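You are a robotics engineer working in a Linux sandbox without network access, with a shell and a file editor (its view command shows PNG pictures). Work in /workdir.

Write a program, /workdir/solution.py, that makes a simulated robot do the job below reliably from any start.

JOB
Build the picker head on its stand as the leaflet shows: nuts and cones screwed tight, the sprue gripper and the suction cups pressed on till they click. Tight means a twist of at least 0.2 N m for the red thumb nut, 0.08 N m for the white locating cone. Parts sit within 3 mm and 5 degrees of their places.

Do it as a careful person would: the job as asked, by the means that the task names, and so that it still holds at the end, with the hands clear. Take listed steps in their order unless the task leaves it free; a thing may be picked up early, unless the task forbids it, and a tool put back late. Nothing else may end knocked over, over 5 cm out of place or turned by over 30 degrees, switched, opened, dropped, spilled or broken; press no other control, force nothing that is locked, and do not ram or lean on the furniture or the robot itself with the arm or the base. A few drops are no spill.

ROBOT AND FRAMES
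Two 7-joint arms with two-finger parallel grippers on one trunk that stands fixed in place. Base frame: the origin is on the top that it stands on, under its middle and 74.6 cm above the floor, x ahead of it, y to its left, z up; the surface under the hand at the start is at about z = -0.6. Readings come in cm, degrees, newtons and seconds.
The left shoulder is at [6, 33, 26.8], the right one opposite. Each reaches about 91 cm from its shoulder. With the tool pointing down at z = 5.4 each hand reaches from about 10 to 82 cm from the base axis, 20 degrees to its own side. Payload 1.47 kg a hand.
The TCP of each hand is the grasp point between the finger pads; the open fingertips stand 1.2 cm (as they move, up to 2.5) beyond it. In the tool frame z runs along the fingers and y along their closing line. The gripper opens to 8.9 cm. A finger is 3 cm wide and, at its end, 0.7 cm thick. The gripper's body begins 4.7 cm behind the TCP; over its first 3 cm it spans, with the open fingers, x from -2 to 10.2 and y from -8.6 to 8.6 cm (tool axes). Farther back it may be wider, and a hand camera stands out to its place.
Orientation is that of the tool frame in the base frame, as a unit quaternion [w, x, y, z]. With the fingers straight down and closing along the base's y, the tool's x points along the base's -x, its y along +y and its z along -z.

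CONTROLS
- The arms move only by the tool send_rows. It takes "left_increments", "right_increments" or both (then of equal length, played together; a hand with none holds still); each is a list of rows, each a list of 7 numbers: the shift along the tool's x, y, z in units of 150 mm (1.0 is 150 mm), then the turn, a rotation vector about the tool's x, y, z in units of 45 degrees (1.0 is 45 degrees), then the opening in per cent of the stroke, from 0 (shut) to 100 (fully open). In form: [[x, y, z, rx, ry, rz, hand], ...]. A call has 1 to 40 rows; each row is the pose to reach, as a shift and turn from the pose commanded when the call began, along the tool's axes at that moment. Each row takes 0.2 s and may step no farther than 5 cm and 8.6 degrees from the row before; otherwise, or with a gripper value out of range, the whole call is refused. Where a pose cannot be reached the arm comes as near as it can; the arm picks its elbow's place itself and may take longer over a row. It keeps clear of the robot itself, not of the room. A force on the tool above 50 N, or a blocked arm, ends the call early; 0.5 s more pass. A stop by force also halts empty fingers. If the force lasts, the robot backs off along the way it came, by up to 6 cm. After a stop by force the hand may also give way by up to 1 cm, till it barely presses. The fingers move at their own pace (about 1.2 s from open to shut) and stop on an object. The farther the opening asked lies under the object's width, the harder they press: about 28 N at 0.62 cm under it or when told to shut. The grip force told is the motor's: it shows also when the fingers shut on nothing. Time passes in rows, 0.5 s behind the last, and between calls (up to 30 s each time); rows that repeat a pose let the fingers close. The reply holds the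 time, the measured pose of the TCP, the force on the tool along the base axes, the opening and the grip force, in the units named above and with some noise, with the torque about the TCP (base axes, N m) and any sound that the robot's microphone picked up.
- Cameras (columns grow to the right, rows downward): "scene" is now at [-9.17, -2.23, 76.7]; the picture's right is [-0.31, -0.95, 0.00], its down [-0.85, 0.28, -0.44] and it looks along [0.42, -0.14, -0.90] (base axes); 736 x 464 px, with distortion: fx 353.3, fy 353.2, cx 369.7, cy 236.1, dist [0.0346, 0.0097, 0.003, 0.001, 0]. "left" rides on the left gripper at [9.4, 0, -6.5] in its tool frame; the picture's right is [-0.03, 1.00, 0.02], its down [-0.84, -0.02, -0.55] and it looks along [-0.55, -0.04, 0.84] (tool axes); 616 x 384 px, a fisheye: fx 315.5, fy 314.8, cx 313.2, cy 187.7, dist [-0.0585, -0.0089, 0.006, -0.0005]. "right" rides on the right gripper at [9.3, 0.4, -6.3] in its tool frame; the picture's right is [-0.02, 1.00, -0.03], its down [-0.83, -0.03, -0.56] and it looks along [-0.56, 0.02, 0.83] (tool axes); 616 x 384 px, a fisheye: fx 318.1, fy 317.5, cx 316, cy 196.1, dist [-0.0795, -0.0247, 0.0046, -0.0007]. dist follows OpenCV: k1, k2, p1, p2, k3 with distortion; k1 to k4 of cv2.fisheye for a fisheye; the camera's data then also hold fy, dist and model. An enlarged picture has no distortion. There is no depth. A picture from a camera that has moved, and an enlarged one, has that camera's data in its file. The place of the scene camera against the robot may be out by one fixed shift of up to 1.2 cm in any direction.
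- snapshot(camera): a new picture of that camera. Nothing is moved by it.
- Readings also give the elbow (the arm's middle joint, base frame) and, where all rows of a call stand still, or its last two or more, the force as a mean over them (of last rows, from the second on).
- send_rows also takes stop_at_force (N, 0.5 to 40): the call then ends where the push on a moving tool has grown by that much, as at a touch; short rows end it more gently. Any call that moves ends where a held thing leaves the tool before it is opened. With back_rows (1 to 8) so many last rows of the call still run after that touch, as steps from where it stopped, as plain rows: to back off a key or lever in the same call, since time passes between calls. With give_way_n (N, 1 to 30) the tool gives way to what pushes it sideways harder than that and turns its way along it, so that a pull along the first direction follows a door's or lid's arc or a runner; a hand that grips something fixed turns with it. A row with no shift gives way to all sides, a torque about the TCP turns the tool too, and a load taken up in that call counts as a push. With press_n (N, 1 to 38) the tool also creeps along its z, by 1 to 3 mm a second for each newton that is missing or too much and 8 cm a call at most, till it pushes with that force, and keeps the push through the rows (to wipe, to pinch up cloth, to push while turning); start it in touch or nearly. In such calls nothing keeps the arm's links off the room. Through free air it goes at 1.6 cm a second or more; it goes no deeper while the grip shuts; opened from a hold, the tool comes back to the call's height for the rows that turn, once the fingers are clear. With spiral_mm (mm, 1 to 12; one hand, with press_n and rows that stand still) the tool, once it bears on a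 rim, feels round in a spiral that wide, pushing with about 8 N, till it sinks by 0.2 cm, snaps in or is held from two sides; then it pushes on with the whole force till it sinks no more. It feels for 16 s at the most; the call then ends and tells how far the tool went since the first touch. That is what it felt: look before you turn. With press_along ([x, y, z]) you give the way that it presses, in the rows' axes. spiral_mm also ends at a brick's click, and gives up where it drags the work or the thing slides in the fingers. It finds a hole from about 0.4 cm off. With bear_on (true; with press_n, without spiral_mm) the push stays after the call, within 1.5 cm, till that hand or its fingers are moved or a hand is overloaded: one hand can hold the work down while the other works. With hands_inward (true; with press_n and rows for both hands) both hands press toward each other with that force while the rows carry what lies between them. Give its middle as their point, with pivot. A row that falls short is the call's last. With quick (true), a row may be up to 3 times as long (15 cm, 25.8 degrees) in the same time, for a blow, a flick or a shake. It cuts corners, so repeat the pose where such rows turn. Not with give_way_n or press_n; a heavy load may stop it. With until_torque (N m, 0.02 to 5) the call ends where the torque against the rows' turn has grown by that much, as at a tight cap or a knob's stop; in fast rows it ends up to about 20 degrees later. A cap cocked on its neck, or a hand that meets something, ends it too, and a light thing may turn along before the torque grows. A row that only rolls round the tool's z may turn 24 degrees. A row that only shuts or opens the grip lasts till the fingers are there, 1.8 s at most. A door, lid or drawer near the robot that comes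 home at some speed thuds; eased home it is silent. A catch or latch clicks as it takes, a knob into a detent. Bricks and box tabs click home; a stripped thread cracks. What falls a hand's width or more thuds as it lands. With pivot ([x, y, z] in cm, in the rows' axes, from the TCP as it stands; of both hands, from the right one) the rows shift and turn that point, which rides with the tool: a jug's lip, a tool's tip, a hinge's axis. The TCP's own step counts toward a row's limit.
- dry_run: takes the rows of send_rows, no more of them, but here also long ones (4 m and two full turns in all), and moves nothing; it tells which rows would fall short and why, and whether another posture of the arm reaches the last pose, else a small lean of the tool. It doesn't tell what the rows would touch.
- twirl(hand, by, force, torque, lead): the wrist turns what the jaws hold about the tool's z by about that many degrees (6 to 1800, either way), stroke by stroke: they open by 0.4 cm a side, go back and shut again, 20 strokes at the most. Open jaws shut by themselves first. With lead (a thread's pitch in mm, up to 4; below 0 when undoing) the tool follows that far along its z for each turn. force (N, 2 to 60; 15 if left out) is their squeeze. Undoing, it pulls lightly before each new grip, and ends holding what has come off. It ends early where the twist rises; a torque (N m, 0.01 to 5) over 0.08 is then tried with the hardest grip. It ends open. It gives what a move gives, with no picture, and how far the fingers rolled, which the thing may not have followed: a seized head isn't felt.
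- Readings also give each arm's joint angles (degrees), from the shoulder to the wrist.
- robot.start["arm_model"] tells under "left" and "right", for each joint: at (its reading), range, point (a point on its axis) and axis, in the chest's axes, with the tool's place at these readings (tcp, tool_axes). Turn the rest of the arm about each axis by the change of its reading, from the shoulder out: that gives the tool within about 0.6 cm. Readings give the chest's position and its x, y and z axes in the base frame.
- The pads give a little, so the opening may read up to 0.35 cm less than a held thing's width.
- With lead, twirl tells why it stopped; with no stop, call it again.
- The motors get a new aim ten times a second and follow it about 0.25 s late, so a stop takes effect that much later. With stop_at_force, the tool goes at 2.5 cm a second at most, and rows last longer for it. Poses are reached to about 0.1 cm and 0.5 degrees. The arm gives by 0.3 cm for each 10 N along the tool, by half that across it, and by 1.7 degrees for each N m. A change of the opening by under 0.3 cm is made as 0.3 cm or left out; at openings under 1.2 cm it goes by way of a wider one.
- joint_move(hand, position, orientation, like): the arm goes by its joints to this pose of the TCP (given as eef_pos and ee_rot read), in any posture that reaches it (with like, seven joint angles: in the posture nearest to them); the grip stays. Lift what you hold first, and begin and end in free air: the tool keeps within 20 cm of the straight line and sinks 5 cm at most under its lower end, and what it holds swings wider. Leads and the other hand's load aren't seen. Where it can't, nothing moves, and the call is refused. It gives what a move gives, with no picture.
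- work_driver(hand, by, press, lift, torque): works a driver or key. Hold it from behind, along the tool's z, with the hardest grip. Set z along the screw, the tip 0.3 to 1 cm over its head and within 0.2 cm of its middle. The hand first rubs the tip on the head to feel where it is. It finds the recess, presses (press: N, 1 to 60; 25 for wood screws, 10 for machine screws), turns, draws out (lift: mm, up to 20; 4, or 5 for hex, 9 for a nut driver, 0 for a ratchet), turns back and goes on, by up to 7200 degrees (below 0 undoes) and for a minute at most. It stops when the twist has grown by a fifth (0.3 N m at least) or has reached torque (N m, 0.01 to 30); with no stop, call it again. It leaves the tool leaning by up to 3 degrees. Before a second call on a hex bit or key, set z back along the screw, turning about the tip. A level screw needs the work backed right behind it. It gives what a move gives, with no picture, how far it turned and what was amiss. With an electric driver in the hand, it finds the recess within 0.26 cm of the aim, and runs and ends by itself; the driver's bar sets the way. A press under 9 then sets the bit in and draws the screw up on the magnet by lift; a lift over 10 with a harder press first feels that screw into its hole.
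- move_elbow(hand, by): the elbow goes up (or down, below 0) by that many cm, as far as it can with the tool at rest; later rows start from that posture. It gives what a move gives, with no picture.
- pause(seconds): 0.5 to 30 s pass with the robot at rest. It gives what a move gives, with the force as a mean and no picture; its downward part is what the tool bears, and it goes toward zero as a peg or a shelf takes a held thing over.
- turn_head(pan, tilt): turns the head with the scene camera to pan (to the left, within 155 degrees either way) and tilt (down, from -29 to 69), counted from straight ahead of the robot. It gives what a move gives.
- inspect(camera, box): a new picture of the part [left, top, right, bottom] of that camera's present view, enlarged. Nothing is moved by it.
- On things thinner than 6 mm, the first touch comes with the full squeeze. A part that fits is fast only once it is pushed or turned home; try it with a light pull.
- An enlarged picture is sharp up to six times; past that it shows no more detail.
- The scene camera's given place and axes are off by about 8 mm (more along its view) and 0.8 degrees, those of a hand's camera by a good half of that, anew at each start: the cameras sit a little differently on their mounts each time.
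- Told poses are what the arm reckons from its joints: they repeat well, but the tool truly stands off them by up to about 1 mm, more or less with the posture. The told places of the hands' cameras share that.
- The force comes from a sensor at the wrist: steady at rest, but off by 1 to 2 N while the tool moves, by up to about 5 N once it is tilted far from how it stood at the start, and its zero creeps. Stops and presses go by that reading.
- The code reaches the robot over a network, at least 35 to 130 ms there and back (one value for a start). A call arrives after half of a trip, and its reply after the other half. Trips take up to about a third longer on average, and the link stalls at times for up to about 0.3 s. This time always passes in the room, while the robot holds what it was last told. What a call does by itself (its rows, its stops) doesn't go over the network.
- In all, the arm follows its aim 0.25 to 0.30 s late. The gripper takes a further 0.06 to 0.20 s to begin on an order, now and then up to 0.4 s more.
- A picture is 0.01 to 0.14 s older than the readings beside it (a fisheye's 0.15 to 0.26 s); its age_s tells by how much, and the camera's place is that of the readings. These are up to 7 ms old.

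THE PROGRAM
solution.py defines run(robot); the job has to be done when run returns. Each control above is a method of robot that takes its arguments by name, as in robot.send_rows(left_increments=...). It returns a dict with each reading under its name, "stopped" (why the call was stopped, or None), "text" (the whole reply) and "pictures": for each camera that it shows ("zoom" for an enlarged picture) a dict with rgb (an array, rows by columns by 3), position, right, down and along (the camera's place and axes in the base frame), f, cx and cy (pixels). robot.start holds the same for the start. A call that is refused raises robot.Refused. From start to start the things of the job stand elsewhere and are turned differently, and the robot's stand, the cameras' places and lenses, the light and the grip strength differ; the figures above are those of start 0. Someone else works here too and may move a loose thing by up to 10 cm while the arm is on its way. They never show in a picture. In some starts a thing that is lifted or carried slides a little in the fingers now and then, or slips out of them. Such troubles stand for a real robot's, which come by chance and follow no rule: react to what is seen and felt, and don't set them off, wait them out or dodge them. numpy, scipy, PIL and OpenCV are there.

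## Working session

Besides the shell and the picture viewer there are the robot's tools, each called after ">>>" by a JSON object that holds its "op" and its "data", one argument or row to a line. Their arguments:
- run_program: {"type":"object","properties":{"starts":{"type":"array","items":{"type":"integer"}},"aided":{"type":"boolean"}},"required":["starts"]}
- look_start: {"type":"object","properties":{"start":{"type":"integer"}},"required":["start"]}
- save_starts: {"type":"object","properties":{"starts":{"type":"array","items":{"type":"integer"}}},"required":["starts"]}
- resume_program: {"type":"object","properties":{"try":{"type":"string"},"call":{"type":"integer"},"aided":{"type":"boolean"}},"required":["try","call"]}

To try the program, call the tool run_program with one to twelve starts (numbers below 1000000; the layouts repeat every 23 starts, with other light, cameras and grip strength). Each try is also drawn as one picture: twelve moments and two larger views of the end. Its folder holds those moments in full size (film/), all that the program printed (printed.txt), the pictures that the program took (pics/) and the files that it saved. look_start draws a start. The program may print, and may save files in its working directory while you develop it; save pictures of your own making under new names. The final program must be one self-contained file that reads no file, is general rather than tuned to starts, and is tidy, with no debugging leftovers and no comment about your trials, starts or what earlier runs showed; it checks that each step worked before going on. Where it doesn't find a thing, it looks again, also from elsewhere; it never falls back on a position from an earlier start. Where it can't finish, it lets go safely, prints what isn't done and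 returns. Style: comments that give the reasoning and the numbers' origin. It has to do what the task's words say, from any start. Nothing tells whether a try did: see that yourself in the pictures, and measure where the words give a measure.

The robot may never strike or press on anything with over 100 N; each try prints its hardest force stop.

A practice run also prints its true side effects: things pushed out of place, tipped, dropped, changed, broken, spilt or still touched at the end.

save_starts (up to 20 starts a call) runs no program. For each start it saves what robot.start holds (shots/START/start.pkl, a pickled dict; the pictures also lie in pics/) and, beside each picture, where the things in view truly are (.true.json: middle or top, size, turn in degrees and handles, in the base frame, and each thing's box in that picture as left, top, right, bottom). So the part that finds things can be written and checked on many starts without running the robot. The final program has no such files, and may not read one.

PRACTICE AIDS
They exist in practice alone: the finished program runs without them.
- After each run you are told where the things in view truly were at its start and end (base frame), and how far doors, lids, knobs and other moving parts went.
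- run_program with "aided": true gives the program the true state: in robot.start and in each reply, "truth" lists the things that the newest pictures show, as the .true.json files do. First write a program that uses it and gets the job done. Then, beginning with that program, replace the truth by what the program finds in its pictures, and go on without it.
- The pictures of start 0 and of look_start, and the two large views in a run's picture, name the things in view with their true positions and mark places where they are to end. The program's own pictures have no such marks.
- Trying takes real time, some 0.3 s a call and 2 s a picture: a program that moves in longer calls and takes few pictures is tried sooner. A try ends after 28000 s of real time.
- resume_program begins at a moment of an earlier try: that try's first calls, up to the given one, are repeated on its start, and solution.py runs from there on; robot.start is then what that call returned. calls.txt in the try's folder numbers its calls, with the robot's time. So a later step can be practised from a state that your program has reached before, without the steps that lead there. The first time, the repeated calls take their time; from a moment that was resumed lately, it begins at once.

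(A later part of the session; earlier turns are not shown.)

>>> {"op": "run_program", "data": {
  "starts": [43,45,42,73,35,36,37,38,39,40,41,44]
}}

```text
start 43: the program ran to its end; ended at 2119 s after 1023 calls; force stops 0; side effects: none; picture: runs/030_start43/film.png
truly, at the start (base frame, cm): aluminium rail middle [25.3, 1.7, 0.9], turned 173.0 degrees; aluminium rail middle [38.8, -21.7, 0.9], turned 94.0 degrees; brass cup stem middle [19.4, -32.6, 2.2], turned -110.0 degrees; brass cup stem middle [26.1, -46.3, 2.2], turned -125.0 degrees; brass cup stem middle [20.3, -45.8, 2.2], turned -169.0 degrees; brass cup stem middle [51.0, -62.6, 2.2], turned -84.0 degrees; red thumb nut middle [28.9, -43.2, 0.7], turned -45.0 degrees; white locating cone middle [10.8, -22.2, 0.9], turned 56.0 degrees; red thumb nut middle [16.9, -28.9, 0.7], turned -92.0 degrees; white locating cone middle [30.9, -63.5, 0.9], turned 120.0 degrees; blue suction cup middle [43.5, -21.1, 1.1], turned -115.0 degrees; blue suction cup middle [19.3, -61.2, 1.1], turned -78.0 degrees; blue suction cup middle [45.0, -66.0, 1.1], turned -109.0 degrees; blue suction cup middle [13.2, -15.0, 1.1], turned 35.0 degrees; sprue gripper middle [34.4, -6.8, 0.9], turned 96.0 degrees; stem rack middle [35.4, -59.2, 1.3], turned -38.0 degrees
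truly, at the end (base frame, cm): aluminium rail middle [32.7, -33.1, 5.0], turned 89.0 degrees; aluminium rail middle [23.8, -32.9, 5.0], turned 89.0 degrees; brass cup stem middle [32.8, -26.2, 5.8], turned 115.0 degrees; brass cup stem middle [32.5, -39.9, 5.8], turned 85.0 degrees; brass cup stem middle [23.7, -39.7, 5.8], turned 41.0 degrees; brass cup stem middle [24.0, -26.0, 5.8], turned 83.0 degrees; red thumb nut middle [32.7, -33.0, 6.6], turned -17.0 degrees; white locating cone middle [28.2, -37.0, 7.1], turned 168.0 degrees; red thumb nut middle [23.8, -32.8, 6.6], turned 107.0 degrees; white locating cone middle [28.4, -28.9, 7.1], turned 44.0 degrees; blue suction cup middle [24.0, -26.0, 8.3], turned 6.0 degrees; blue suction cup middle [32.5, -39.9, 8.3], turned -43.0 degrees; blue suction cup middle [32.8, -26.2, 8.3], turned -27.0 degrees; sprue gripper middle [28.3, -32.9, 6.5], turned -91.0 degrees; orange paper sensor middle [28.6, 73.6, 1.7], turned -83.0 degrees; blue guide post middle [27.5, 79.6, 1.7], turned -91.0 degrees
Trying again: the fingers did not get the suction cup.
The picker head is built.

start 45: the program ran to its end; ended at 2140 s after 1058 calls; force stops 0; side effects: none; picture: runs/030_start45/film.png
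truly, at the start (base frame, cm): aluminium rail middle [30.1, -0.9, 0.1], turned -76.0 degrees; aluminium rail middle [22.6, -0.6, 0.1], turned -96.0 degrees; brass cup stem middle [10.0, -46.4, 1.4], turned -149.0 degrees; brass cup stem middle [29.7, -66.4, 1.4], turned -153.0 degrees; brass cup stem middle [27.5, -44.2, 1.4], turned -77.0 degrees; brass cup stem middle [18.7, -43.3, 1.4], turned -71.0 degrees; red thumb nut middle [50.8, 6.7, -0.1], turned 128.0 degrees; white locating cone middle [13.0, -25.6, 0.1], turned 16.0 degrees; red thumb nut middle [30.6, -51.6, -0.1], turned -99.0 degrees; white locating cone middle [41.6, -19.9, 0.1], turned -39.0 degrees; blue suction cup middle [46.7, -51.7, 0.3], turned -103.0 degrees; blue suction cup middle [21.8, -40.2, 0.3], turned 179.0 degrees; blue suction cup middle [45.7, -10.4, 0.3], turned 134.0 degrees; blue suction cup middle [30.1, -33.9, 0.3], turned 58.0 degrees; sprue gripper middle [37.9, -32.7, 0.1], turned 134.0 degrees; leaflet middle [60.6, -25.3, 13.3], turned -92.0 degrees
truly, at the end (base frame, cm): aluminium rail middle [32.7, -23.1, 4.4], turned -93.0 degrees; aluminium rail middle [23.3, -22.5, 4.4], turned -93.0 degrees; brass cup stem middle [32.3, -30.3, 5.3], turned 20.0 degrees; brass cup stem middle [22.9, -29.7, 5.3], turned 137.0 degrees; brass cup stem middle [23.7, -15.3, 5.3], turned 178.0 degrees; red thumb nut middle [32.8, -23.1, 6.2], turned -109.0 degrees; white locating cone middle [27.8, -27.1, 6.7], turned -112.0 degrees; red thumb nut middle [23.4, -22.5, 6.2], turned -136.0 degrees; white locating cone middle [28.3, -18.5, 6.7], turned 42.0 degrees; blue suction cup middle [22.9, -29.7, 8.0], turned 77.0 degrees; blue suction cup middle [33.1, -15.8, 8.0], turned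 163.0 degrees; blue suction cup middle [32.3, -30.3, 8.0], turned 103.0 degrees; blue suction cup middle [23.7, -15.3, 8.0], turned 104.0 degrees; sprue gripper middle [28.1, -22.8, 6.0], turned 86.0 degrees
The picker head is built.

start 42: the program ran to its end; ended at 2070 s after 972 calls; force stops 0; side effects: none; picture: runs/030_start42/film.png
truly, at the start (base frame, cm): aluminium rail middle [27.0, -2.4, 0.5], turned -98.0 degrees; aluminium rail middle [37.1, 4.4, 0.5], turned -67.0 degrees; brass cup stem middle [25.9, -52.7, 1.9], turned -117.0 degrees; brass cup stem middle [21.1, -39.6, 1.9], turned -2.0 degrees; brass cup stem middle [27.6, -44.0, 1.9], turned -78.0 degrees; brass cup stem middle [35.1, -32.2, 1.9], turned -34.0 degrees; red thumb nut middle [36.5, -12.4, 0.3], turned -137.0 degrees; white locating cone middle [13.3, 4.1, 0.5], turned -24.0 degrees; red thumb nut middle [19.4, -1.2, 0.3], turned 79.0 degrees; white locating cone middle [17.2, -19.3, 0.5], turned 117.0 degrees; blue suction cup middle [10.3, -43.9, 0.7], turned -122.0 degrees; blue suction cup middle [37.8, -17.0, 0.7], turned 145.0 degrees; blue suction cup middle [40.2, -35.0, 0.7], turned -55.0 degrees; blue suction cup middle [47.4, -53.8, 0.7], turned -103.0 degrees; sprue gripper middle [18.3, -54.3, 0.5], turned -70.0 degrees; leaflet middle [55.7, -23.5, 12.9], turned -95.0 degrees
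truly, at the end (base frame, cm): aluminium rail middle [32.4, -25.0, 5.0], turned -94.0 degrees; aluminium rail middle [22.6, -24.3, 5.0], turned -94.0 degrees; brass cup stem middle [31.8, -32.6, 5.9], turned 18.0 degrees; brass cup stem middle [23.1, -16.8, 5.9], turned 90.0 degrees; brass cup stem middle [22.1, -31.9, 5.9], turned -17.0 degrees; brass cup stem middle [32.9, -17.5, 5.9], turned -136.0 degrees; red thumb nut middle [22.6, -24.3, 6.8], turned -35.0 degrees; white locating cone middle [27.8, -20.2, 7.3], turned 151.0 degrees; red thumb nut middle [32.4, -25.0, 6.8], turned -179.0 degrees; white locating cone middle [27.2, -29.2, 7.3], turned -144.0 degrees; blue suction cup middle [23.1, -16.8, 8.7], turned 58.0 degrees; blue suction cup middle [22.1, -31.9, 8.7], turned 41.0 degrees; blue suction cup middle [32.9, -17.5, 8.7], turned -10.0 degrees; blue suction cup middle [31.8, -32.6, 8.7], turned 61.0 degrees; sprue gripper middle [27.5, -24.7, 6.6], turned 86.0 degrees
The picker head is built.

start 73: the program ran to its end; ended at 2269 s after 1107 calls; force stops 0; side effects: none; picture: runs/030_start73/film.png
truly, at the start (base frame, cm): aluminium rail middle [27.5, -4.0, 0.9], turned 35.0 degrees; aluminium rail middle [21.2, 12.6, 0.9], turned 51.0 degrees; brass cup stem middle [28.0, -21.9, 2.2], turned 94.0 degrees; brass cup stem middle [37.4, -44.6, 2.2], turned -149.0 degrees; brass cup stem middle [15.4, -22.1, 2.2], turned -125.0 degrees; brass cup stem middle [5.0, -42.9, 2.2], turned -94.0 degrees; red thumb nut middle [22.5, -26.0, 0.7], turned 165.0 degrees; white locating cone middle [47.6, 6.7, 0.9], turned 34.0 degrees; red thumb nut middle [29.4, -13.6, 0.7], turned -88.0 degrees; white locating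 cone middle [5.7, 15.0, 0.9], turned -47.0 degrees; blue suction cup middle [5.8, -21.1, 1.1], turned 84.0 degrees; blue suction cup middle [29.5, 13.7, 1.1], turned -180.0 degrees; blue suction cup middle [23.5, -43.4, 1.1], turned -178.0 degrees; blue suction cup middle [28.0, -59.9, 1.1], turned 137.0 degrees; sprue gripper middle [10.8, -42.3, 0.9], turned -168.0 degrees; leaflet middle [52.3, -27.0, 14.1], turned -90.0 degrees
truly, at the end (base frame, cm): aluminium rail middle [24.4, -16.6, 5.0], turned 85.0 degrees; aluminium rail middle [15.5, -15.8, 5.0], turned 85.0 degrees; brass cup stem middle [15.0, -22.6, 5.8], turned 139.0 degrees; brass cup stem middle [24.9, -9.8, 5.8], turned -150.0 degrees; brass cup stem middle [23.8, -23.4, 5.8], turned 130.0 degrees; brass cup stem middle [16.1, -9.0, 5.8], turned 12.0 degrees; red thumb nut middle [15.5, -15.8, 6.6], turned -30.0 degrees; white locating cone middle [20.3, -12.2, 7.1], turned -73.0 degrees; red thumb nut middle [24.4, -16.6, 6.6], turned 133.0 degrees; white locating cone middle [19.6, -20.3, 7.1], turned -120.0 degrees; blue suction cup middle [16.1, -9.0, 8.3], turned -76.0 degrees; blue suction cup middle [23.8, -23.4, 8.3], turned -119.0 degrees; blue suction cup middle [24.9, -9.8, 8.3], turned 63.0 degrees; blue suction cup middle [15.0, -22.6, 8.3], turned 2.0 degrees; sprue gripper middle [20.0, -16.2, 6.5], turned -96.0 degrees
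Trying again: the suction cup needs another grip.
Trying again: the suction cup does not go onto its seat.
The picker head is built.

start 35: the program ran to its end; ended at 1970 s after 922 calls; force stops 0; side effects: none; picture: runs/030_start35/film.png
truly, at the start (base frame, cm): aluminium rail middle [28.6, 21.9, 0.6], turned -138.0 degrees; aluminium rail middle [24.0, 9.4, 0.6], turned 161.0 degrees; brass cup stem middle [22.3, -4.9, 1.9], turned 165.0 degrees; brass cup stem middle [36.9, -14.3, 1.9], turned 97.0 degrees; brass cup stem middle [47.2, -47.4, 1.9], turned 35.0 degrees; brass cup stem middle [39.4, -21.0, 1.9], turned -135.0 degrees; red thumb nut middle [13.4, -8.7, 0.4], turned 141.0 degrees; white locating cone middle [8.8, -13.8, 0.6], turned 174.0 degrees; red thumb nut middle [32.2, -45.5, 0.4], turned 160.0 degrees; white locating cone middle [33.7, -58.4, 0.6], turned -172.0 degrees; blue suction cup middle [35.8, -10.5, 0.8], turned 110.0 degrees; blue suction cup middle [22.4, -34.8, 0.8], turned -178.0 degrees; blue suction cup middle [43.9, -11.6, 0.8], turned 80.0 degrees; blue suction cup middle [19.9, -23.9, 0.8], turned 178.0 degrees; sprue gripper middle [16.9, 20.5, 0.6], turned -145.0 degrees; stem rack middle [41.8, -44.1, 1.6], turned -94.0 degrees
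truly, at the end (base frame, cm): aluminium rail middle [23.6, -20.8, 5.0], turned -89.0 degrees; aluminium rail middle [33.3, -20.6, 5.0], turned 91.0 degrees; brass cup stem middle [33.4, -28.1, 5.9], turned 137.0 degrees; brass cup stem middle [23.5, -13.3, 5.9], turned 37.0 degrees; brass cup stem middle [33.1, -13.2, 5.9], turned -70.0 degrees; brass cup stem middle [23.8, -28.2, 5.9], turned -61.0 degrees; red thumb nut middle [33.3, -20.6, 6.8], turned -8.0 degrees; white locating cone middle [28.4, -16.3, 7.3], turned 10.0 degrees; red thumb nut middle [23.6, -20.8, 6.8], turned -56.0 degrees; white locating cone middle [28.5, -25.1, 7.3], turned 174.0 degrees; blue suction cup middle [33.1, -13.2, 8.6], turned -41.0 degrees; blue suction cup middle [23.8, -28.2, 8.6], turned -13.0 degrees; blue suction cup middle [33.4, -28.1, 8.6], turned 32.0 degrees; blue suction cup middle [23.5, -13.3, 8.6], turned -47.0 degrees; sprue gripper middle [28.4, -20.7, 6.6], turned -89.0 degrees; blue guide post middle [23.2, 91.7, 1.2], turned -89.0 degrees
The picker head is built.

start 36: the program ran to its end; ended at 1742 s after 835 calls; force stops 0; side effects: none; picture: runs/030_start36/film.png
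truly, at the start (base frame, cm): aluminium rail middle [13.7, 1.3, 0.5], turned -94.0 degrees; aluminium rail middle [28.3, 2.1, 0.5], turned 147.0 degrees; brass cup stem middle [43.1, -15.7, 1.9], turned 12.0 degrees; brass cup stem middle [32.0, -29.3, 1.9], turned -101.0 degrees; brass cup stem middle [27.1, -46.5, 1.9], turned -35.0 degrees; brass cup stem middle [43.5, -42.3, 1.9], turned 153.0 degrees; red thumb nut middle [34.6, -26.0, 0.3], turned -156.0 degrees; white locating cone middle [24.3, -28.1, 0.5], turned 127.0 degrees; red thumb nut middle [21.0, -8.6, 0.3], turned -72.0 degrees; white locating cone middle [32.8, -5.7, 0.5], turned 145.0 degrees; blue suction cup middle [38.5, 13.3, 0.8], turned 135.0 degrees; blue suction cup middle [12.2, -21.3, 0.8], turned 158.0 degrees; blue suction cup middle [29.4, -34.8, 0.8], turned -27.0 degrees; blue suction cup middle [43.9, -10.9, 0.8], turned -84.0 degrees; sprue gripper middle [42.1, -4.5, 0.5], turned 92.0 degrees; stem rack middle [37.8, -46.8, 1.0], turned -48.0 degrees
truly, at the end (base frame, cm): aluminium rail middle [24.8, 5.2, 0.7], turned -29.0 degrees; aluminium rail middle [33.3, -17.0, 5.1], turned 87.0 degrees; brass cup stem middle [43.1, -15.7, 1.9], turned 12.0 degrees; brass cup stem middle [32.0, -29.3, 1.9], turned -101.0 degrees; brass cup stem middle [27.1, -46.5, 1.9], turned -35.0 degrees; brass cup stem middle [43.5, -42.3, 1.9], turned 153.0 degrees; red thumb nut middle [42.4, 6.0, 0.3], turned 113.0 degrees; white locating cone middle [27.5, 16.8, 2.9], turned 89.0 degrees; red thumb nut middle [21.0, -8.6, 0.3], turned -72.0 degrees; white locating cone middle [32.8, -5.7, 0.5], turned 145.0 degrees; blue suction cup middle [38.5, 13.3, 0.8], turned 135.0 degrees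; blue suction cup middle [12.2, -21.3, 0.8], turned 158.0 degrees; blue suction cup middle [29.4, -34.8, 0.8], turned -27.0 degrees; blue suction cup middle [43.9, -10.9, 0.8], turned -84.0 degrees; sprue gripper middle [42.1, -4.5, 0.5], turned 92.0 degrees; leaflet middle [60.7, -15.1, 13.9], turned -89.0 degrees
Trying again: the rail has swung in the fingers.
Trying again: the rail needs another grip.
Trying again: the rail has swung in the fingers.
Trying again: something lies where the rail was to go.
Trying again: something lies where the rail was to go.
Trying again: something lies where the rail was to go.
Trying again: something lies where the rail was to go.
Trying again: something lies where the rail was to go.
Trying again: the left arm was held up.
Trying again: the rail left the fingers.
Trying again: the rail needs another grip.
Trying again: there is no clear way for the right arm.
Trying again: no rail could be made ready.
Trying again: the rail needs another grip.
Trying again: no rail could be made ready.
Trying again: the rail needs another grip.
too many troubles

start 37: the program ran to its end; ended at 2326 s after 1121 calls; force stops 0; side effects: none; picture: runs/030_start37/film.png
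truly, at the start (base frame, cm): aluminium rail middle [17.0, 17.9, 0.1], turned -23.0 degrees; aluminium rail middle [34.2, -9.7, 0.1], turned -173.0 degrees; brass cup stem middle [13.4, -21.6, 1.3], turned 52.0 degrees; brass cup stem middle [21.5, -58.0, 1.3], turned 39.0 degrees; brass cup stem middle [34.7, -18.0, 1.3], turned -9.0 degrees; brass cup stem middle [31.9, -53.2, 1.3], turned 13.0 degrees; red thumb nut middle [17.9, -19.8, -0.1], turned 148.0 degrees; white locating cone middle [43.7, -1.1, 0.1], turned 35.0 degrees; red thumb nut middle [12.2, -1.8, -0.1], turned -145.0 degrees; white locating cone middle [21.2, -2.2, 0.1], turned 60.0 degrees; blue suction cup middle [35.9, -33.0, 0.3], turned 138.0 degrees; blue suction cup middle [16.1, -41.9, 0.3], turned 122.0 degrees; blue suction cup middle [17.4, -10.5, 0.3], turned 109.0 degrees; blue suction cup middle [28.0, -67.4, 0.3], turned -153.0 degrees; sprue gripper middle [27.4, -58.6, 0.1], turned 167.0 degrees; leaflet middle [55.3, -30.5, 12.4], turned -93.0 degrees
truly, at the end (base frame, cm): aluminium rail middle [20.6, -27.3, 4.2], turned -92.0 degrees; aluminium rail middle [29.6, -27.6, 4.2], turned -93.0 degrees; brass cup stem middle [20.9, -20.4, 5.1], turned -49.0 degrees; brass cup stem middle [20.3, -34.2, 5.1], turned -129.0 degrees; brass cup stem middle [29.3, -34.5, 5.1], turned 152.0 degrees; red thumb nut middle [29.6, -27.6, 5.9], turned -45.0 degrees; white locating cone middle [25.3, -23.4, 6.3], turned 91.0 degrees; red thumb nut middle [20.6, -27.3, 5.9], turned 155.0 degrees; white locating cone middle [24.9, -31.5, 6.3], turned -122.0 degrees; blue suction cup middle [29.9, -20.7, 7.6], turned 18.0 degrees; blue suction cup middle [20.9, -20.4, 7.6], turned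 -73.0 degrees; blue suction cup middle [20.3, -34.2, 7.6], turned -86.0 degrees; blue suction cup middle [29.3, -34.5, 7.6], turned -2.0 degrees; sprue gripper middle [25.1, -27.4, 5.7], turned 87.0 degrees; blue guide post middle [26.1, 85.1, 0.8], turned -92.0 degrees; red gear middle [26.6, 90.1, 0.8], turned -92.0 degrees
Trying again: the rail left the fingers.
Trying again: the sprue gripper needs another grip.
Trying again: the cup stem left the fingers.
Trying again: the cup stem does not go onto its seat.
The picker head is built.

start 38: the program ran to its end; ended at 2470 s after 1254 calls; force stops 0; side effects: none; picture: runs/030_start38/film.png
truly, at the start (base frame, cm): aluminium rail middle [34.0, -6.3, 0.6], turned 98.0 degrees; aluminium rail middle [35.9, 21.4, 0.6], turned 8.0 degrees; brass cup stem middle [38.4, -17.3, 2.0], turned 162.0 degrees; brass cup stem middle [27.5, -25.2, 2.0], turned -25.0 degrees; brass cup stem middle [28.6, -32.6, 2.0], turned -114.0 degrees; brass cup stem middle [19.4, -40.4, 2.0], turned -50.0 degrees; red thumb nut middle [13.6, -52.9, 0.4], turned 111.0 degrees; white locating cone middle [40.5, 12.1, 0.6], turned 3.0 degrees; red thumb nut middle [15.2, -13.9, 0.4], turned 134.0 degrees; white locating cone middle [15.5, -3.1, 0.6], turned -48.0 degrees; blue suction cup middle [2.4, -23.5, 0.9], turned 62.0 degrees; blue suction cup middle [6.8, 20.8, 0.9], turned -124.0 degrees; blue suction cup middle [15.2, -22.2, 0.9], turned 155.0 degrees; blue suction cup middle [34.3, -22.2, 0.9], turned 49.0 degrees; sprue gripper middle [53.0, -49.4, 0.6], turned 112.0 degrees; stem rack middle [36.0, -45.9, 1.0], turned -90.0 degrees
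truly, at the end (base frame, cm): aluminium rail middle [19.9, -16.6, 5.2], turned 88.0 degrees; aluminium rail middle [30.0, -16.9, 5.2], turned -91.0 degrees; brass cup stem middle [29.8, -24.7, 6.2], turned 11.0 degrees; brass cup stem middle [19.7, -24.4, 6.2], turned 50.0 degrees; brass cup stem middle [30.2, -9.1, 6.2], turned -65.0 degrees; brass cup stem middle [20.2, -8.9, 6.2], turned -35.0 degrees; red thumb nut middle [19.9, -16.7, 7.1], turned -177.0 degrees; white locating cone middle [25.1, -12.1, 7.7], turned 37.0 degrees; red thumb nut middle [30.0, -16.9, 7.1], turned -164.0 degrees; white locating cone middle [24.9, -21.4, 7.7], turned -168.0 degrees; blue suction cup middle [20.2, -8.9, 9.1], turned -163.0 degrees; blue suction cup middle [19.7, -24.4, 9.1], turned -10.0 degrees; blue suction cup middle [29.8, -24.7, 9.1], turned 35.0 degrees; blue suction cup middle [30.2, -9.1, 9.1], turned 154.0 degrees; sprue gripper middle [25.0, -16.8, 6.9], turned 89.0 degrees; orange paper sensor middle [25.3, 89.8, 1.3], turned -83.0 degrees
Trying again: the fingers did not get the rail.
Trying again: the rail left the fingers.
Trying again: the cup stem left the fingers.
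Trying again: the suction cup left the fingers.
The picker head is built.

start 39: the program ran to its end; ended at 2191 s after 1062 calls; force stops 0; side effects: none; picture: runs/030_start39/film.png
truly, at the start (base frame, cm): aluminium rail middle [33.7, 7.1, 0.5], turned -120.0 degrees; aluminium rail middle [52.6, 12.1, 0.5], turned 127.0 degrees; brass cup stem middle [16.5, -38.8, 1.8], turned -71.0 degrees; brass cup stem middle [31.5, -37.2, 1.8], turned 89.0 degrees; brass cup stem middle [40.9, -19.1, 1.8], turned -65.0 degrees; brass cup stem middle [27.6, -37.0, 1.8], turned -119.0 degrees; red thumb nut middle [14.0, 17.7, 0.3], turned -9.0 degrees; white locating cone middle [33.9, -28.4, 0.5], turned -6.0 degrees; red thumb nut middle [23.5, 21.6, 0.3], turned 177.0 degrees; white locating cone middle [6.9, 10.1, 0.5], turned -31.0 degrees; blue suction cup middle [26.7, -30.8, 0.7], turned -118.0 degrees; blue suction cup middle [33.1, -4.9, 0.7], turned -174.0 degrees; blue suction cup middle [25.4, -49.8, 0.7], turned 167.0 degrees; blue suction cup middle [19.6, -32.4, 0.7], turned -53.0 degrees; sprue gripper middle [40.7, -13.3, 0.5], turned -17.0 degrees; leaflet middle [61.2, -20.6, 12.9], turned -97.0 degrees
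truly, at the end (base frame, cm): aluminium rail middle [33.7, -14.2, 4.6], turned -89.0 degrees; aluminium rail middle [24.6, -14.3, 4.6], turned 91.0 degrees; brass cup stem middle [24.5, -7.3, 5.5], turned -145.0 degrees; brass cup stem middle [24.7, -21.2, 5.5], turned 148.0 degrees; brass cup stem middle [33.7, -21.1, 5.5], turned 159.0 degrees; brass cup stem middle [33.5, -7.3, 5.5], turned -58.0 degrees; red thumb nut middle [33.6, -14.1, 6.3], turned 10.0 degrees; white locating cone middle [29.2, -18.3, 6.8], turned -15.0 degrees; red thumb nut middle [24.6, -14.3, 6.3], turned 5.0 degrees; white locating cone middle [29.1, -10.1, 6.8], turned 82.0 degrees; blue suction cup middle [33.7, -21.1, 8.0], turned 165.0 degrees; blue suction cup middle [24.5, -7.3, 8.0], turned 21.0 degrees; blue suction cup middle [33.5, -7.3, 8.0], turned 106.0 degrees; blue suction cup middle [24.7, -21.2, 8.0], turned -22.0 degrees; sprue gripper middle [29.1, -14.2, 6.1], turned -88.0 degrees; orange paper sensor middle [25.3, 92.2, 1.2], turned -81.0 degrees
Trying again: the locating cone left the fingers.
Trying again: the locating cone left the fingers.
The picker head is built.

start 40: the program ran to its end; ended at 1916 s after 932 calls; force stops 0; side effects: none; picture: runs/030_start40/film.png
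truly, at the start (base frame, cm): aluminium rail middle [20.0, 9.8, 0.9], turned -88.0 degrees; aluminium rail middle [36.6, 4.5, 0.9], turned 73.0 degrees; brass cup stem middle [51.2, -47.1, 2.2], turned -116.0 degrees; brass cup stem middle [16.0, -23.4, 2.2], turned -46.0 degrees; brass cup stem middle [29.5, -48.8, 2.2], turned -9.0 degrees; brass cup stem middle [29.5, -29.8, 2.2], turned 8.0 degrees; red thumb nut middle [21.6, -16.7, 0.7], turned 46.0 degrees; white locating cone middle [35.3, -22.3, 0.9], turned 5.0 degrees; red thumb nut middle [39.7, -12.9, 0.7], turned 62.0 degrees; white locating cone middle [60.8, 11.6, 0.9], turned 29.0 degrees; blue suction cup middle [36.8, -26.3, 1.1], turned 146.0 degrees; blue suction cup middle [17.9, -39.6, 1.1], turned -129.0 degrees; blue suction cup middle [27.7, -3.5, 1.1], turned 160.0 degrees; blue suction cup middle [33.2, -42.1, 1.1], turned 118.0 degrees; sprue gripper middle [17.8, -32.3, 0.9], turned -118.0 degrees; leaflet middle [57.6, -18.9, 12.9], turned -84.0 degrees
truly, at the end (base frame, cm): aluminium rail middle [25.7, -15.5, 5.1], turned -85.0 degrees; aluminium rail middle [34.8, -14.8, 5.1], turned 94.0 degrees; brass cup stem middle [35.3, -21.8, 6.0], turned 98.0 degrees; brass cup stem middle [34.3, -7.7, 6.0], turned 139.0 degrees; brass cup stem middle [26.2, -22.5, 6.0], turned 66.0 degrees; brass cup stem middle [25.1, -8.4, 6.0], turned 23.0 degrees; red thumb nut middle [25.7, -15.4, 6.8], turned -139.0 degrees; white locating cone middle [30.6, -19.3, 7.3], turned -143.0 degrees; red thumb nut middle [34.8, -14.8, 6.8], turned 59.0 degrees; white locating cone middle [29.9, -10.9, 7.3], turned 90.0 degrees; blue suction cup middle [34.3, -7.7, 8.6], turned 101.0 degrees;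 blue suction cup middle [25.1, -8.4, 8.6], turned -126.0 degrees; blue suction cup middle [35.3, -21.8, 8.6], turned -149.0 degrees; blue suction cup middle [26.2, -22.5, 8.6], turned -22.0 degrees; sprue gripper middle [30.3, -15.1, 6.7], turned -86.0 degrees; orange paper sensor middle [20.4, 91.0, 1.9], turned -78.0 degrees
The picker head is built.

start 41: the program ran to its end; ended at 2095 s after 986 calls; force stops 0; side effects: none; picture: runs/030_start41/film.png
truly, at the start (base frame, cm): aluminium rail middle [34.8, -6.8, 0.0], turned 100.0 degrees; aluminium rail middle [47.3, 18.4, 0.0], turned 76.0 degrees; brass cup stem middle [30.6, -59.9, 1.2], turned 2.0 degrees; brass cup stem middle [35.3, -29.8, 1.2], turned 17.0 degrees; brass cup stem middle [12.4, -23.0, 1.2], turned 140.0 degrees; brass cup stem middle [36.6, -21.9, 1.2], turned 149.0 degrees; red thumb nut middle [20.7, -50.9, -0.2], turned 40.0 degrees; white locating cone middle [24.0, 2.7, 0.0], turned -129.0 degrees; red thumb nut middle [25.2, -9.8, -0.2], turned -29.0 degrees; white locating cone middle [42.7, -13.2, 0.0], turned -124.0 degrees; blue suction cup middle [16.9, -37.6, 0.2], turned 48.0 degrees; blue suction cup middle [46.1, -0.6, 0.2], turned -67.0 degrees; blue suction cup middle [33.9, -52.2, 0.2], turned -3.0 degrees; blue suction cup middle [20.5, -31.8, 0.2], turned -43.0 degrees; sprue gripper middle [7.4, 11.8, 0.0], turned 152.0 degrees; leaflet middle [59.4, -28.1, 13.0], turned -89.0 degrees
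truly, at the end (base frame, cm): aluminium rail middle [23.1, -19.1, 4.1], turned 90.0 degrees; aluminium rail middle [32.0, -19.1, 4.1], turned 90.0 degrees; brass cup stem middle [32.0, -12.3, 4.9], turned 72.0 degrees; brass cup stem middle [32.0, -25.9, 4.9], turned -149.0 degrees; brass cup stem middle [23.1, -12.2, 4.9], turned 38.0 degrees; brass cup stem middle [23.1, -25.9, 4.9], turned -151.0 degrees; red thumb nut middle [23.1, -19.1, 5.7], turned -22.0 degrees; white locating cone middle [27.6, -23.2, 6.2], turned 135.0 degrees; red thumb nut middle [32.0, -19.1, 5.7], turned 59.0 degrees; white locating cone middle [27.6, -15.0, 6.2], turned 18.0 degrees; blue suction cup middle [23.1, -12.2, 7.4], turned -55.0 degrees; blue suction cup middle [32.0, -25.9, 7.4], turned -23.0 degrees; blue suction cup middle [32.0, -12.3, 7.4], turned -34.0 degrees; blue suction cup middle [23.1, -25.9, 7.4], turned 77.0 degrees; sprue gripper middle [27.6, -19.1, 5.5], turned -90.0 degrees
Trying again: the cup stem does not go onto its seat.
Trying again: the cup stem has swung in the fingers.
The picker head is built.

start 44: the program ran to its end; ended at 2076 s after 1015 calls; force stops 0; side effects: none; picture: runs/030_start44/film.png
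truly, at the start (base frame, cm): aluminium rail middle [5.2, 16.1, 0.2], turned 176.0 degrees; aluminium rail middle [30.0, 12.8, 0.2], turned 176.0 degrees; brass cup stem middle [24.4, -53.6, 1.5], turned -38.0 degrees; brass cup stem middle [30.5, -45.6, 1.5], turned -120.0 degrees; brass cup stem middle [8.2, -24.2, 1.5], turned 98.0 degrees; brass cup stem middle [20.8, -37.9, 1.5], turned 46.0 degrees; red thumb nut middle [38.0, -26.1, 0.0], turned -59.0 degrees; white locating cone middle [10.7, -11.8, 0.2], turned 121.0 degrees; red thumb nut middle [31.4, -5.6, 0.0], turned -155.0 degrees; white locating cone middle [22.3, -28.1, 0.2], turned -176.0 degrees; blue suction cup middle [21.9, -4.7, 0.5], turned 90.0 degrees; blue suction cup middle [14.1, -43.1, 0.5], turned 136.0 degrees; blue suction cup middle [25.9, -36.1, 0.5], turned 141.0 degrees; blue suction cup middle [40.6, -14.0, 0.5], turned 73.0 degrees; sprue gripper middle [44.8, 13.4, 0.2], turned 170.0 degrees; leaflet middle [53.8, -23.9, 11.9], turned -95.0 degrees
truly, at the end (base frame, cm): aluminium rail middle [22.0, -17.3, 4.5], turned -92.0 degrees; aluminium rail middle [31.3, -17.5, 4.5], turned 89.0 degrees; brass cup stem middle [31.1, -24.7, 5.4], turned -98.0 degrees; brass cup stem middle [21.8, -24.4, 5.4], turned 105.0 degrees; brass cup stem middle [22.2, -10.1, 5.4], turned -96.0 degrees; brass cup stem middle [31.4, -10.3, 5.4], turned -88.0 degrees; red thumb nut middle [22.0, -17.2, 6.2], turned -26.0 degrees; white locating cone middle [26.7, -13.1, 6.7], turned -75.0 degrees; red thumb nut middle [31.3, -17.5, 6.2], turned 88.0 degrees; white locating cone middle [26.5, -21.6, 6.7], turned 74.0 degrees; blue suction cup middle [31.1, -24.7, 8.0], turned 164.0 degrees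; blue suction cup middle [22.2, -10.1, 8.0], turned -88.0 degrees; blue suction cup middle [21.8, -24.4, 8.0], turned -84.0 degrees; blue suction cup middle [31.4, -10.3, 8.0], turned -166.0 degrees; sprue gripper middle [26.6, -17.4, 6.1], turned 89.0 degrees; orange paper sensor middle [27.5, 89.1, 1.1], turned -84.0 degrees
Trying again: the locating cone needs another grip.
The picker head is built.
```

```bash
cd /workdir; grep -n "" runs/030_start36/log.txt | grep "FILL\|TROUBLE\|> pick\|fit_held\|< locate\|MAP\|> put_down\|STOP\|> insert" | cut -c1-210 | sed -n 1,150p
```

```text
182:  . 108 166.0 rows L 16 {'stop_at_force': 3} [28.33 -16.77 6.59] F [-0.4, 0.4, 0.6] w 3.57 0.1 STOP: stopped in row 11 (left hand): the force on the tool changed by as much as was asked
189:MAP (rail@[13.77 1.26 0.61]/0 rail@[28.35 2.08 0.61]/0 gripper@[42.14 -4.47 0.61]/90 cone@[32.85 -5.67 0.61]/90 cone@[24.32 -28.15 0.61]/90 stem@[43.26 -15.73 2.01]/0 stem@[32.12 -29.40 2.01]/0 stem@[43.71 
190:=== FILL 0 rail@[33.31 -17.00 5.18]/0 call 110
196:   > pick cone@[24.32 -28.15 0.61]/90 L[24.63 -28.56 2.75]y-52p-27o3.5c1.9 G(-52,-27,0.36)
215:    < locate  = cone@[24.33 -28.10 0.62]/90
222:   > put_down L
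233:     ~ fit_held cone@[27.35 16.79 10.06]/0 moved [-0.00 -0.01 0.02] [-0.11 -0.06 -0.00] share 0.83
234:     ~ fit_held cone@[27.35 16.80 10.09]/0 moved [0.00 -0.00 -0.02] [-0.15 -0.00 -0.00] share 0.82
238:    . 134 238.5 rows L 11 {'stop_at_force': 3} [27.54 19.01 2.41] F [-0.5, 0.1, 0.6] w 2.09 24.2 STOP: stopped in row 11 (left hand): the force on the tool changed by as much as was asked
247:   > pick nut@[34.74 -25.99 0.41]/0 L[34.74 -25.99 2.52]y90p0o4.0c1.5 G(90,0,0.0)
263:    < locate  = nut@[34.68 -25.93 0.41]/0
270:   > put_down L
279:     ~ fit_held nut@[42.37 5.89 7.42]/1 moved [0.00 0.01 -0.01] [-0.03 0.42 0.00] share 0.89
283:    . 158 277.1 rows L 10 {'stop_at_force': 3} [42.36 5.95 2.61] F [0.1, 0.2, 0.4] w 2.58 26.9 STOP: stopped in row 10 (left hand): the force on the tool changed by as much as was asked
289:> pick rail@[28.35 2.08 0.61]/0 L[28.35 2.08 2.62]y147p0o3.7c0.0 G(-213,0,0.0)
301: < locate  = rail@[28.41 2.10 0.61]/0
308:> insert L rail@[33.31 -17.00 5.18]/0
317:  ~ fit_held rail@[33.32 -17.03 11.86]/0 moved [-0.02 0.02 0.01] [0.09 -0.04 0.15] share 0.98
324: . 182 313.6 rows L 24 {'stop_at_force': 4} [33.34 -17.05 7.21] F [-1.4, -0.1, -2.1] w 2.28 25.6 STOP: stopped in row 24 (left hand): the force on the tool changed by as much as was asked
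338:=== FILL 1 rail@[23.37 -16.44 5.18]/0 call 189
344:  > pick rail@[13.77 1.26 0.61]/0 R[13.97 4.02 2.75]y-94p-35o3.7c1.3 G(266,-35,-2.22)
368:   < locate  = rail@[13.73 1.37 0.61]/0
375:  > put_down R
385:    ~ fit_held rail@[16.40 1.71 7.70]/0 moved [0.00 -0.00 0.00] [0.02 0.01 -0.00] share 0.70
386:    ~ fit_held rail@[16.40 1.72 7.70]/0 moved [0.01 0.06 0.01] [-0.02 0.01 0.03] share 0.70
387:    ~ fit_held rail@[16.39 0.53 7.60]/12 moved [0.00 -0.02 0.06] [-0.71 -0.00 -0.01] share 0.90
389:  ! put_down TROUBLE the rail has swung in the fingers
391:> put_down R
401:  ~ fit_held rail@[19.12 9.58 15.42]/113 moved [0.01 -0.01 -0.02] [-0.23 -0.04 0.03] share 0.76
402:  ~ fit_held rail@[19.01 9.77 14.87]/113 moved [-0.00 -0.00 0.02] [0.01 -0.01 -0.01] share 0.75
403:  ~ fit_held rail@[19.01 9.77 14.87]/113 moved [-0.00 -0.00 0.02] [0.01 -0.01 -0.01] share 0.75
438:  > pick rail@[18.85 9.45 0.72]/90 R[18.85 9.45 2.40]y-173p0o3.5c0.1 G(-173,0,0.0)
460:   < locate  = rail@[23.40 1.52 0.61]/0
461:  ! pick TROUBLE the rail needs another grip
464:> pick rail@[23.40 1.52 0.61]/0 L[23.40 1.52 2.62]y121p0o3.7c0.1 G(-239,0,0.0)
485: < locate  = rail@[23.39 1.48 0.61]/0
492:> insert L rail@[23.37 -16.44 5.18]/0
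503:  ~ fit_held rail@[23.35 -16.61 11.73]/0 moved [-0.01 -0.02 -0.00] [0.10 -0.02 0.15] share 0.27
504:  ~ fit_held rail@[23.30 -17.35 11.65]/1 moved [-0.02 -0.06 0.04] [0.71 -0.05 0.10] share 0.45
505:  ~ fit_held rail@[23.30 -17.35 11.65]/1 moved [-0.02 -0.06 0.04] [0.71 -0.05 0.10] share 0.45
506:  ~ fit_held rail@[23.37 -16.43 10.96]/52 moved [-0.00 0.01 0.04] [0.27 -0.04 -0.00] share 0.82
508:! insert TROUBLE the rail has swung in the fingers
510:> put_down L
518:  ~ fit_held rail@[30.83 6.73 14.96]/118 moved [0.00 0.01 -0.02] [0.31 0.05 -0.03] share 0.77
519:  ~ fit_held rail@[30.82 6.21 13.95]/118 moved [-0.01 -0.05 -0.06] [0.01 -0.02 0.01] share 0.85
522: . 290 514.1 rows L 13 {'stop_at_force': 4} [30.43 9.19 14.90] F [-0.7, 0.3, -2.0] w 2.28 27.8 STOP: stopped in row 5 (left hand): the force on the tool changed by as much as was asked
525:! put_down TROUBLE something lies where the rail was to go
527:> put_down L
534:  ~ fit_held rail@[24.66 5.05 15.13]/118 moved [0.00 -0.00 -0.00] [0.04 -0.01 -0.01] share 0.41
535:  ~ fit_held rail@[24.16 4.95 14.37]/119 moved [-0.02 -0.02 0.04] [-0.16 0.34 0.02] share 0.83
538: . 298 531.9 rows L 13 {'stop_at_force': 4} [27.12 6.86 14.79] F [-0.4, 0.1, -2.1] w 2.28 27.8 STOP: stopped in row 7 (left hand): the force on the tool changed by as much as was asked
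541:! put_down TROUBLE something lies where the rail was to go
543:> put_down L
553:  ~ fit_held rail@[24.54 5.19 15.08]/118 moved [-0.00 0.00 0.00] [-0.09 0.02 -0.02] share 0.30
554:  ~ fit_held rail@[24.85 5.61 14.33]/119 moved [-0.03 -0.03 0.02] [-0.31 0.10 -0.01] share 0.86
557: . 307 561.0 rows L 13 {'stop_at_force': 4} [23.00 1.94 14.72] F [-0.2, 0.6, -2.0] w 2.28 27.8 STOP: stopped in row 9 (left hand): the force on the tool changed by as much as was asked
560:! put_down TROUBLE something lies where the rail was to go
562:> put_down L
572:  ~ fit_held rail@[16.49 1.70 15.16]/119 moved [0.00 0.00 -0.00] [-0.06 0.05 0.02] share 0.88
575: . 318 586.2 rows L 13 {'stop_at_force': 4} [19.33 3.91 14.66] F [-0.5, -0.1, -1.8] w 2.28 28.0 STOP: stopped in row 8 (left hand): the force on the tool changed by as much as was asked
578:! put_down TROUBLE something lies where the rail was to go
580:> put_down L
608:  ~ fit_held rail@[16.94 7.80 15.16]/119 moved [0.01 -0.00 0.01] [-0.05 0.02 -0.01] share 0.86
609:  ~ fit_held rail@[17.24 7.65 14.56]/119 moved [-0.01 0.03 0.02] [-0.06 0.03 -0.02] share 0.89
612: . 340 668.9 rows L 13 {'stop_at_force': 4} [13.55 9.14 14.48] F [-1.2, 0.8, -1.9] w 2.28 27.4 STOP: stopped in row 9 (left hand): the force on the tool changed by as much as was asked
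615:! put_down TROUBLE something lies where the rail was to go
617:> put_down L
621: ! approach TROUBLE the left arm was held up
623:> put_down L
629:  . 346 700.0 joint_move L [15.48 -0.65 29.66] F [-0.7, -0.1, 0.1] w 1.25 0.2 [40 -42 0 160 72 70 -113] STOP: stopped (left hand): the held thing left the tool ['heard: thud']
633: ! approach TROUBLE the rail left the fingers
701: MAP (rail@[13.31 -10.28 0.62]/0 gripper@[42.23 -4.41 0.61]/90 cone@[32.89 -5.64 0.61]/90 cone@[27.55 16.74 3.00]/0 stem@[31.98 -29.16 2.01]/0 stem@[43.20 -15.65 2.02]/0 stem@[43.67 -42.16 2.01]/0 stem@[27.
703:> pick rail@[13.31 -10.28 0.62]/0 L[13.31 -10.28 2.62]y66p0o3.7c0.1 G(66,0,0.0)
722: < locate  = rail@[13.36 -10.22 0.72]/90
723:! pick TROUBLE the rail needs another grip
729:  > pick rail@[13.36 -10.22 0.72]/90 R[12.64 -11.86 2.75]y-114p-27o3.5c1.4 G(-114,-27,2.22)
750:   < locate  = rail@[13.28 -10.20 0.72]/90
757:  > put_down R
773:   ! approach TROUBLE there is no clear way for the right arm
775:> put_down R
786:  ~ fit_held rail@[22.53 3.40 7.76]/90 moved [0.00 -0.00 -0.00] [0.12 0.06 -0.07] share 0.89
790: . 433 873.0 rows R 8 {'stop_at_force': 3} [21.57 4.91 2.79] F [0.1, 0.4, -1.6] w 2.09 27.3 STOP: stopped in row 8 (right hand): the force on the tool changed by as much as was asked
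820:  > pick rail@[22.46 3.38 0.72]/90 R[22.46 3.38 2.40]y120p0o3.5c0.0 G(-240,0,0.0)
841:   < locate  = rail@[22.49 3.32 0.72]/90
848:  > put_down R
855:    ~ fit_held rail@[22.47 3.34 7.75]/90 moved [-0.00 -0.00 0.00] [0.01 -0.17 0.11] share 1.00
859:   . 476 969.6 rows R 11 {'stop_at_force': 3} [22.44 3.31 2.46] F [0.1, 0.2, -1.6] w 2.09 27.4 STOP: stopped in row 9 (right hand): the force on the tool changed by as much as was asked
868:  > pick rail@[22.48 3.30 0.72]/90 R[22.48 3.30 2.40]y-0p0o3.5c0.0 G(-0,0,0.0)
879:   < locate  = rail@[22.46 3.34 0.72]/90
886:  > put_down R
893:    ~ fit_held rail@[22.38 3.28 7.77]/90 moved [-0.01 0.01 -0.00] [-0.02 0.00 0.11] share 0.97
897:   . 496 1018.0 rows R 10 {'stop_at_force': 3} [22.59 3.31 2.42] F [-0.1, 0.3, -1.8] w 2.09 27.6 STOP: stopped in row 9 (right hand): the force on the tool changed by as much as was asked
906:  > pick rail@[22.49 3.28 0.72]/90 R[22.49 3.28 2.40]y-0p0o3.5c0.0 G(-0,0,0.0)
917:   < locate  = rail@[22.55 3.31 0.72]/90
924:  > put_down R
931:    ~ fit_held rail@[22.41 3.35 7.68]/90 moved [-0.01 0.01 0.00] [-0.01 -0.17 0.10] share 1.00
935:   . 516 1065.4 rows R 11 {'stop_at_force': 3} [22.59 3.34 2.49] F [-0.3, 0.7, -1.7] w 2.09 28.3 STOP: stopped in row 10 (right hand): the force on the tool changed by as much as was asked
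944:  > pick rail@[22.52 3.31 0.72]/90 R[22.52 3.31 2.40]y0p0o3.5c0.0 G(0,0,0.0)
955:   < locate  = rail@[22.52 3.35 0.72]/90
962:  > put_down R
969:    ~ fit_held rail@[22.49 3.29 7.69]/90 moved [-0.01 0.02 0.01] [-0.02 -0.22 0.13] share 0.99
973:   . 536 1114.3 rows R 11 {'stop_at_force': 3} [22.40 3.35 2.42] F [-0.2, 0.6, -1.4] w 2.09 28.0 STOP: stopped in row 10 (right hand): the force on the tool changed by as much as was asked
982:  > pick rail@[22.38 3.33 0.72]/90 R[22.38 3.33 2.40]y-0p0o3.5c0.0 G(-0,0,0.0)
993:   < locate  = rail@[22.35 3.37 0.72]/90
1000:  > put_down R
1007:    ~ fit_held rail@[22.48 3.40 7.71]/90 moved [-0.02 -0.01 -0.00] [0.01 -0.11 0.06] share 1.00
1011:   . 556 1164.5 rows R 11 {'stop_at_force': 3} [22.52 3.30 2.32] F [-0.2, 0.6, -1.7] w 2.09 28.1 STOP: stopped in row 9 (right hand): the force on the tool changed by as much as was asked
1066: MAP (rail@[22.60 3.34 0.61]/0 gripper@[42.18 -4.45 0.61]/90 cone@[32.95 -5.63 0.61]/90 cone@[27.53 16.80 3.00]/0 stem@[43.28 -15.66 2.01]/0 stem@[31.95 -29.30 2.02]/0 stem@[27.11 -46.47 2.02]/0 stem@[43.6
1068:> pick rail@[22.60 3.34 0.61]/0 L[22.60 3.34 2.62]y-0p0o3.7c0.2 G(-0,0,0.0)
1081: < locate  = rail@[22.58 3.33 0.72]/90
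1082:! pick TROUBLE the rail needs another grip
1088:  > pick rail@[22.58 3.33 0.72]/90 R[22.58 3.33 2.41]y180p0o3.5c0.0 G(-180,0,0.0)
1107:   < locate  = rail@[22.57 3.32 0.72]/90
1114:  > put_down R
1121:    ~ fit_held rail@[22.51 3.35 7.77]/90 moved [-0.01 0.01 0.00] [-0.01 -0.05 0.08] share 0.99
1125:   . 619 1298.8 rows R 10 {'stop_at_force': 3} [22.42 3.29 2.42] F [-0.3, 0.5, -1.3] w 2.09 26.3 STOP: stopped in row 9 (right hand): the force on the tool changed by as much as was asked
1134:  > pick rail@[22.43 3.26 0.72]/90 R[22.43 3.26 2.40]y-0p0o3.5c0.0 G(-0,0,0.0)
1145:   < locate  = rail@[22.44 3.29 0.72]/90
1152:  > put_down R
1159:    ~ fit_held rail@[22.44 3.38 7.68]/90 moved [0.00 0.02 -0.00] [-0.03 -0.18 0.03] share 0.54
1160:    ~ fit_held rail@[22.47 3.31 6.47]/90 moved [0.02 -0.05 -0.31] [0.02 -2.09 0.04] share 0.94
1164:   . 639 1344.6 rows R 10 {'stop_at_force': 3} [22.54 3.43 3.91] F [-0.3, 0.8, -1.9] w 2.09 28.4 STOP: stopped in row 6 (right hand): the force on the tool changed by as much as was asked
1173:  > pick rail@[22.52 3.38 0.72]/90 R[22.52 3.38 2.40]y0p0o3.5c0.0 G(0,0,0.0)
1184:   < locate  = rail@[22.48 3.39 0.72]/90
1191:  > put_down R
1198:    ~ fit_held rail@[22.49 3.37 7.69]/90 moved [-0.00 -0.01 0.01] [0.02 -0.11 0.13] share 1.00
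1202:   . 659 1388.2 rows R 10 {'stop_at_force': 3} [22.57 3.34 2.36] F [-0.2, 0.5, -1.6] w 2.09 27.5 STOP: stopped in row 10 (right hand): the force on the tool changed by as much as was asked
1211:  > pick rail@[22.47 3.33 0.72]/90 R[22.47 3.33 2.40]y0p0o3.5c0.0 G(0,0,0.0)
1222:   < locate  = rail@[22.55 3.36 0.72]/90
1229:  > put_down R
1236:    ~ fit_held rail@[22.60 3.41 7.76]/90 moved [-0.02 0.00 0.00] [0.00 -0.13 0.16] share 0.95
1240:   . 679 1431.8 rows R 10 {'stop_at_force': 3} [22.38 3.28 2.40] F [-0.5, 0.8, -1.8] w 2.09 28.0 STOP: stopped in row 9 (right hand): the force on the tool changed by as much as was asked
1249:  > pick rail@[22.45 3.27 0.72]/90 R[22.45 3.27 2.40]y0p0o3.5c0.0 G(0,0,0.0)
1260:   < locate  = rail@[22.47 3.31 0.72]/90
1267:  > put_down R
1274:    ~ fit_held rail@[22.51 3.33 7.69]/90 moved [0.01 0.01 0.01] [-0.01 -0.23 0.16] share 1.00
1278:   . 699 1474.1 rows R 10 {'stop_at_force': 3} [22.52 3.31 2.46] F [-0.6, 0.4, -1.1] w 2.09 28.3 STOP: stopped in row 10 (right hand): the force on the tool changed by as much as was asked
1334: MAP (rail@[22.49 3.34 0.62]/0 gripper@[42.20 -4.38 0.61]/90 cone@[32.85 -5.62 0.61]/90 cone@[27.58 16.74 3.00]/0 stem@[43.16 -15.63 2.01]/0 stem@[27.15 -46.41 2.01]/0 stem@[31.93 -29.24 2.01]/0 stem@[43.6
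1336:> pick rail@[22.49 3.34 0.62]/0 R[22.49 3.34 2.62]y0p0o3.7c0.0 G(0,0,0.0)
1355: < locate  = rail@[22.51 3.35 0.72]/90
1356:! pick TROUBLE the rail needs another grip
1362:  > pick rail@[22.51 3.35 0.72]/90 R[27.69 3.37 2.41]y-180p0o3.5c1.3 G(-180,0,-5.18)
1374:   < locate  = rail@[22.52 3.35 0.72]/90
1381:  > put_down R
1388:    ~ fit_held rail@[24.44 5.23 7.73]/90 moved [-0.03 -0.01 0.00] [0.17 0.22 0.17] share 0.99
1392:   . 762 1597.5 rows R 10 {'stop_at_force': 3} [29.06 2.55 2.44] F [-0.5, 0.9, -1.3] w 2.09 27.7 STOP: stopped in row 10 (right hand): the force on the tool changed by as much as was asked
1401:  > pick rail@[24.56 5.18 0.72]/90 R[26.48 4.07 2.40]y150p0o3.5c0.3 G(-210,0,-2.22)
1412:   < locate  = rail@[24.62 5.14 0.72]/90
1419:  > put_down R
1425:    ~ fit_held rail@[24.63 5.24 7.77]/90 moved [-0.02 -0.02 -0.00] [0.08 0.06 0.13] share 0.79
```

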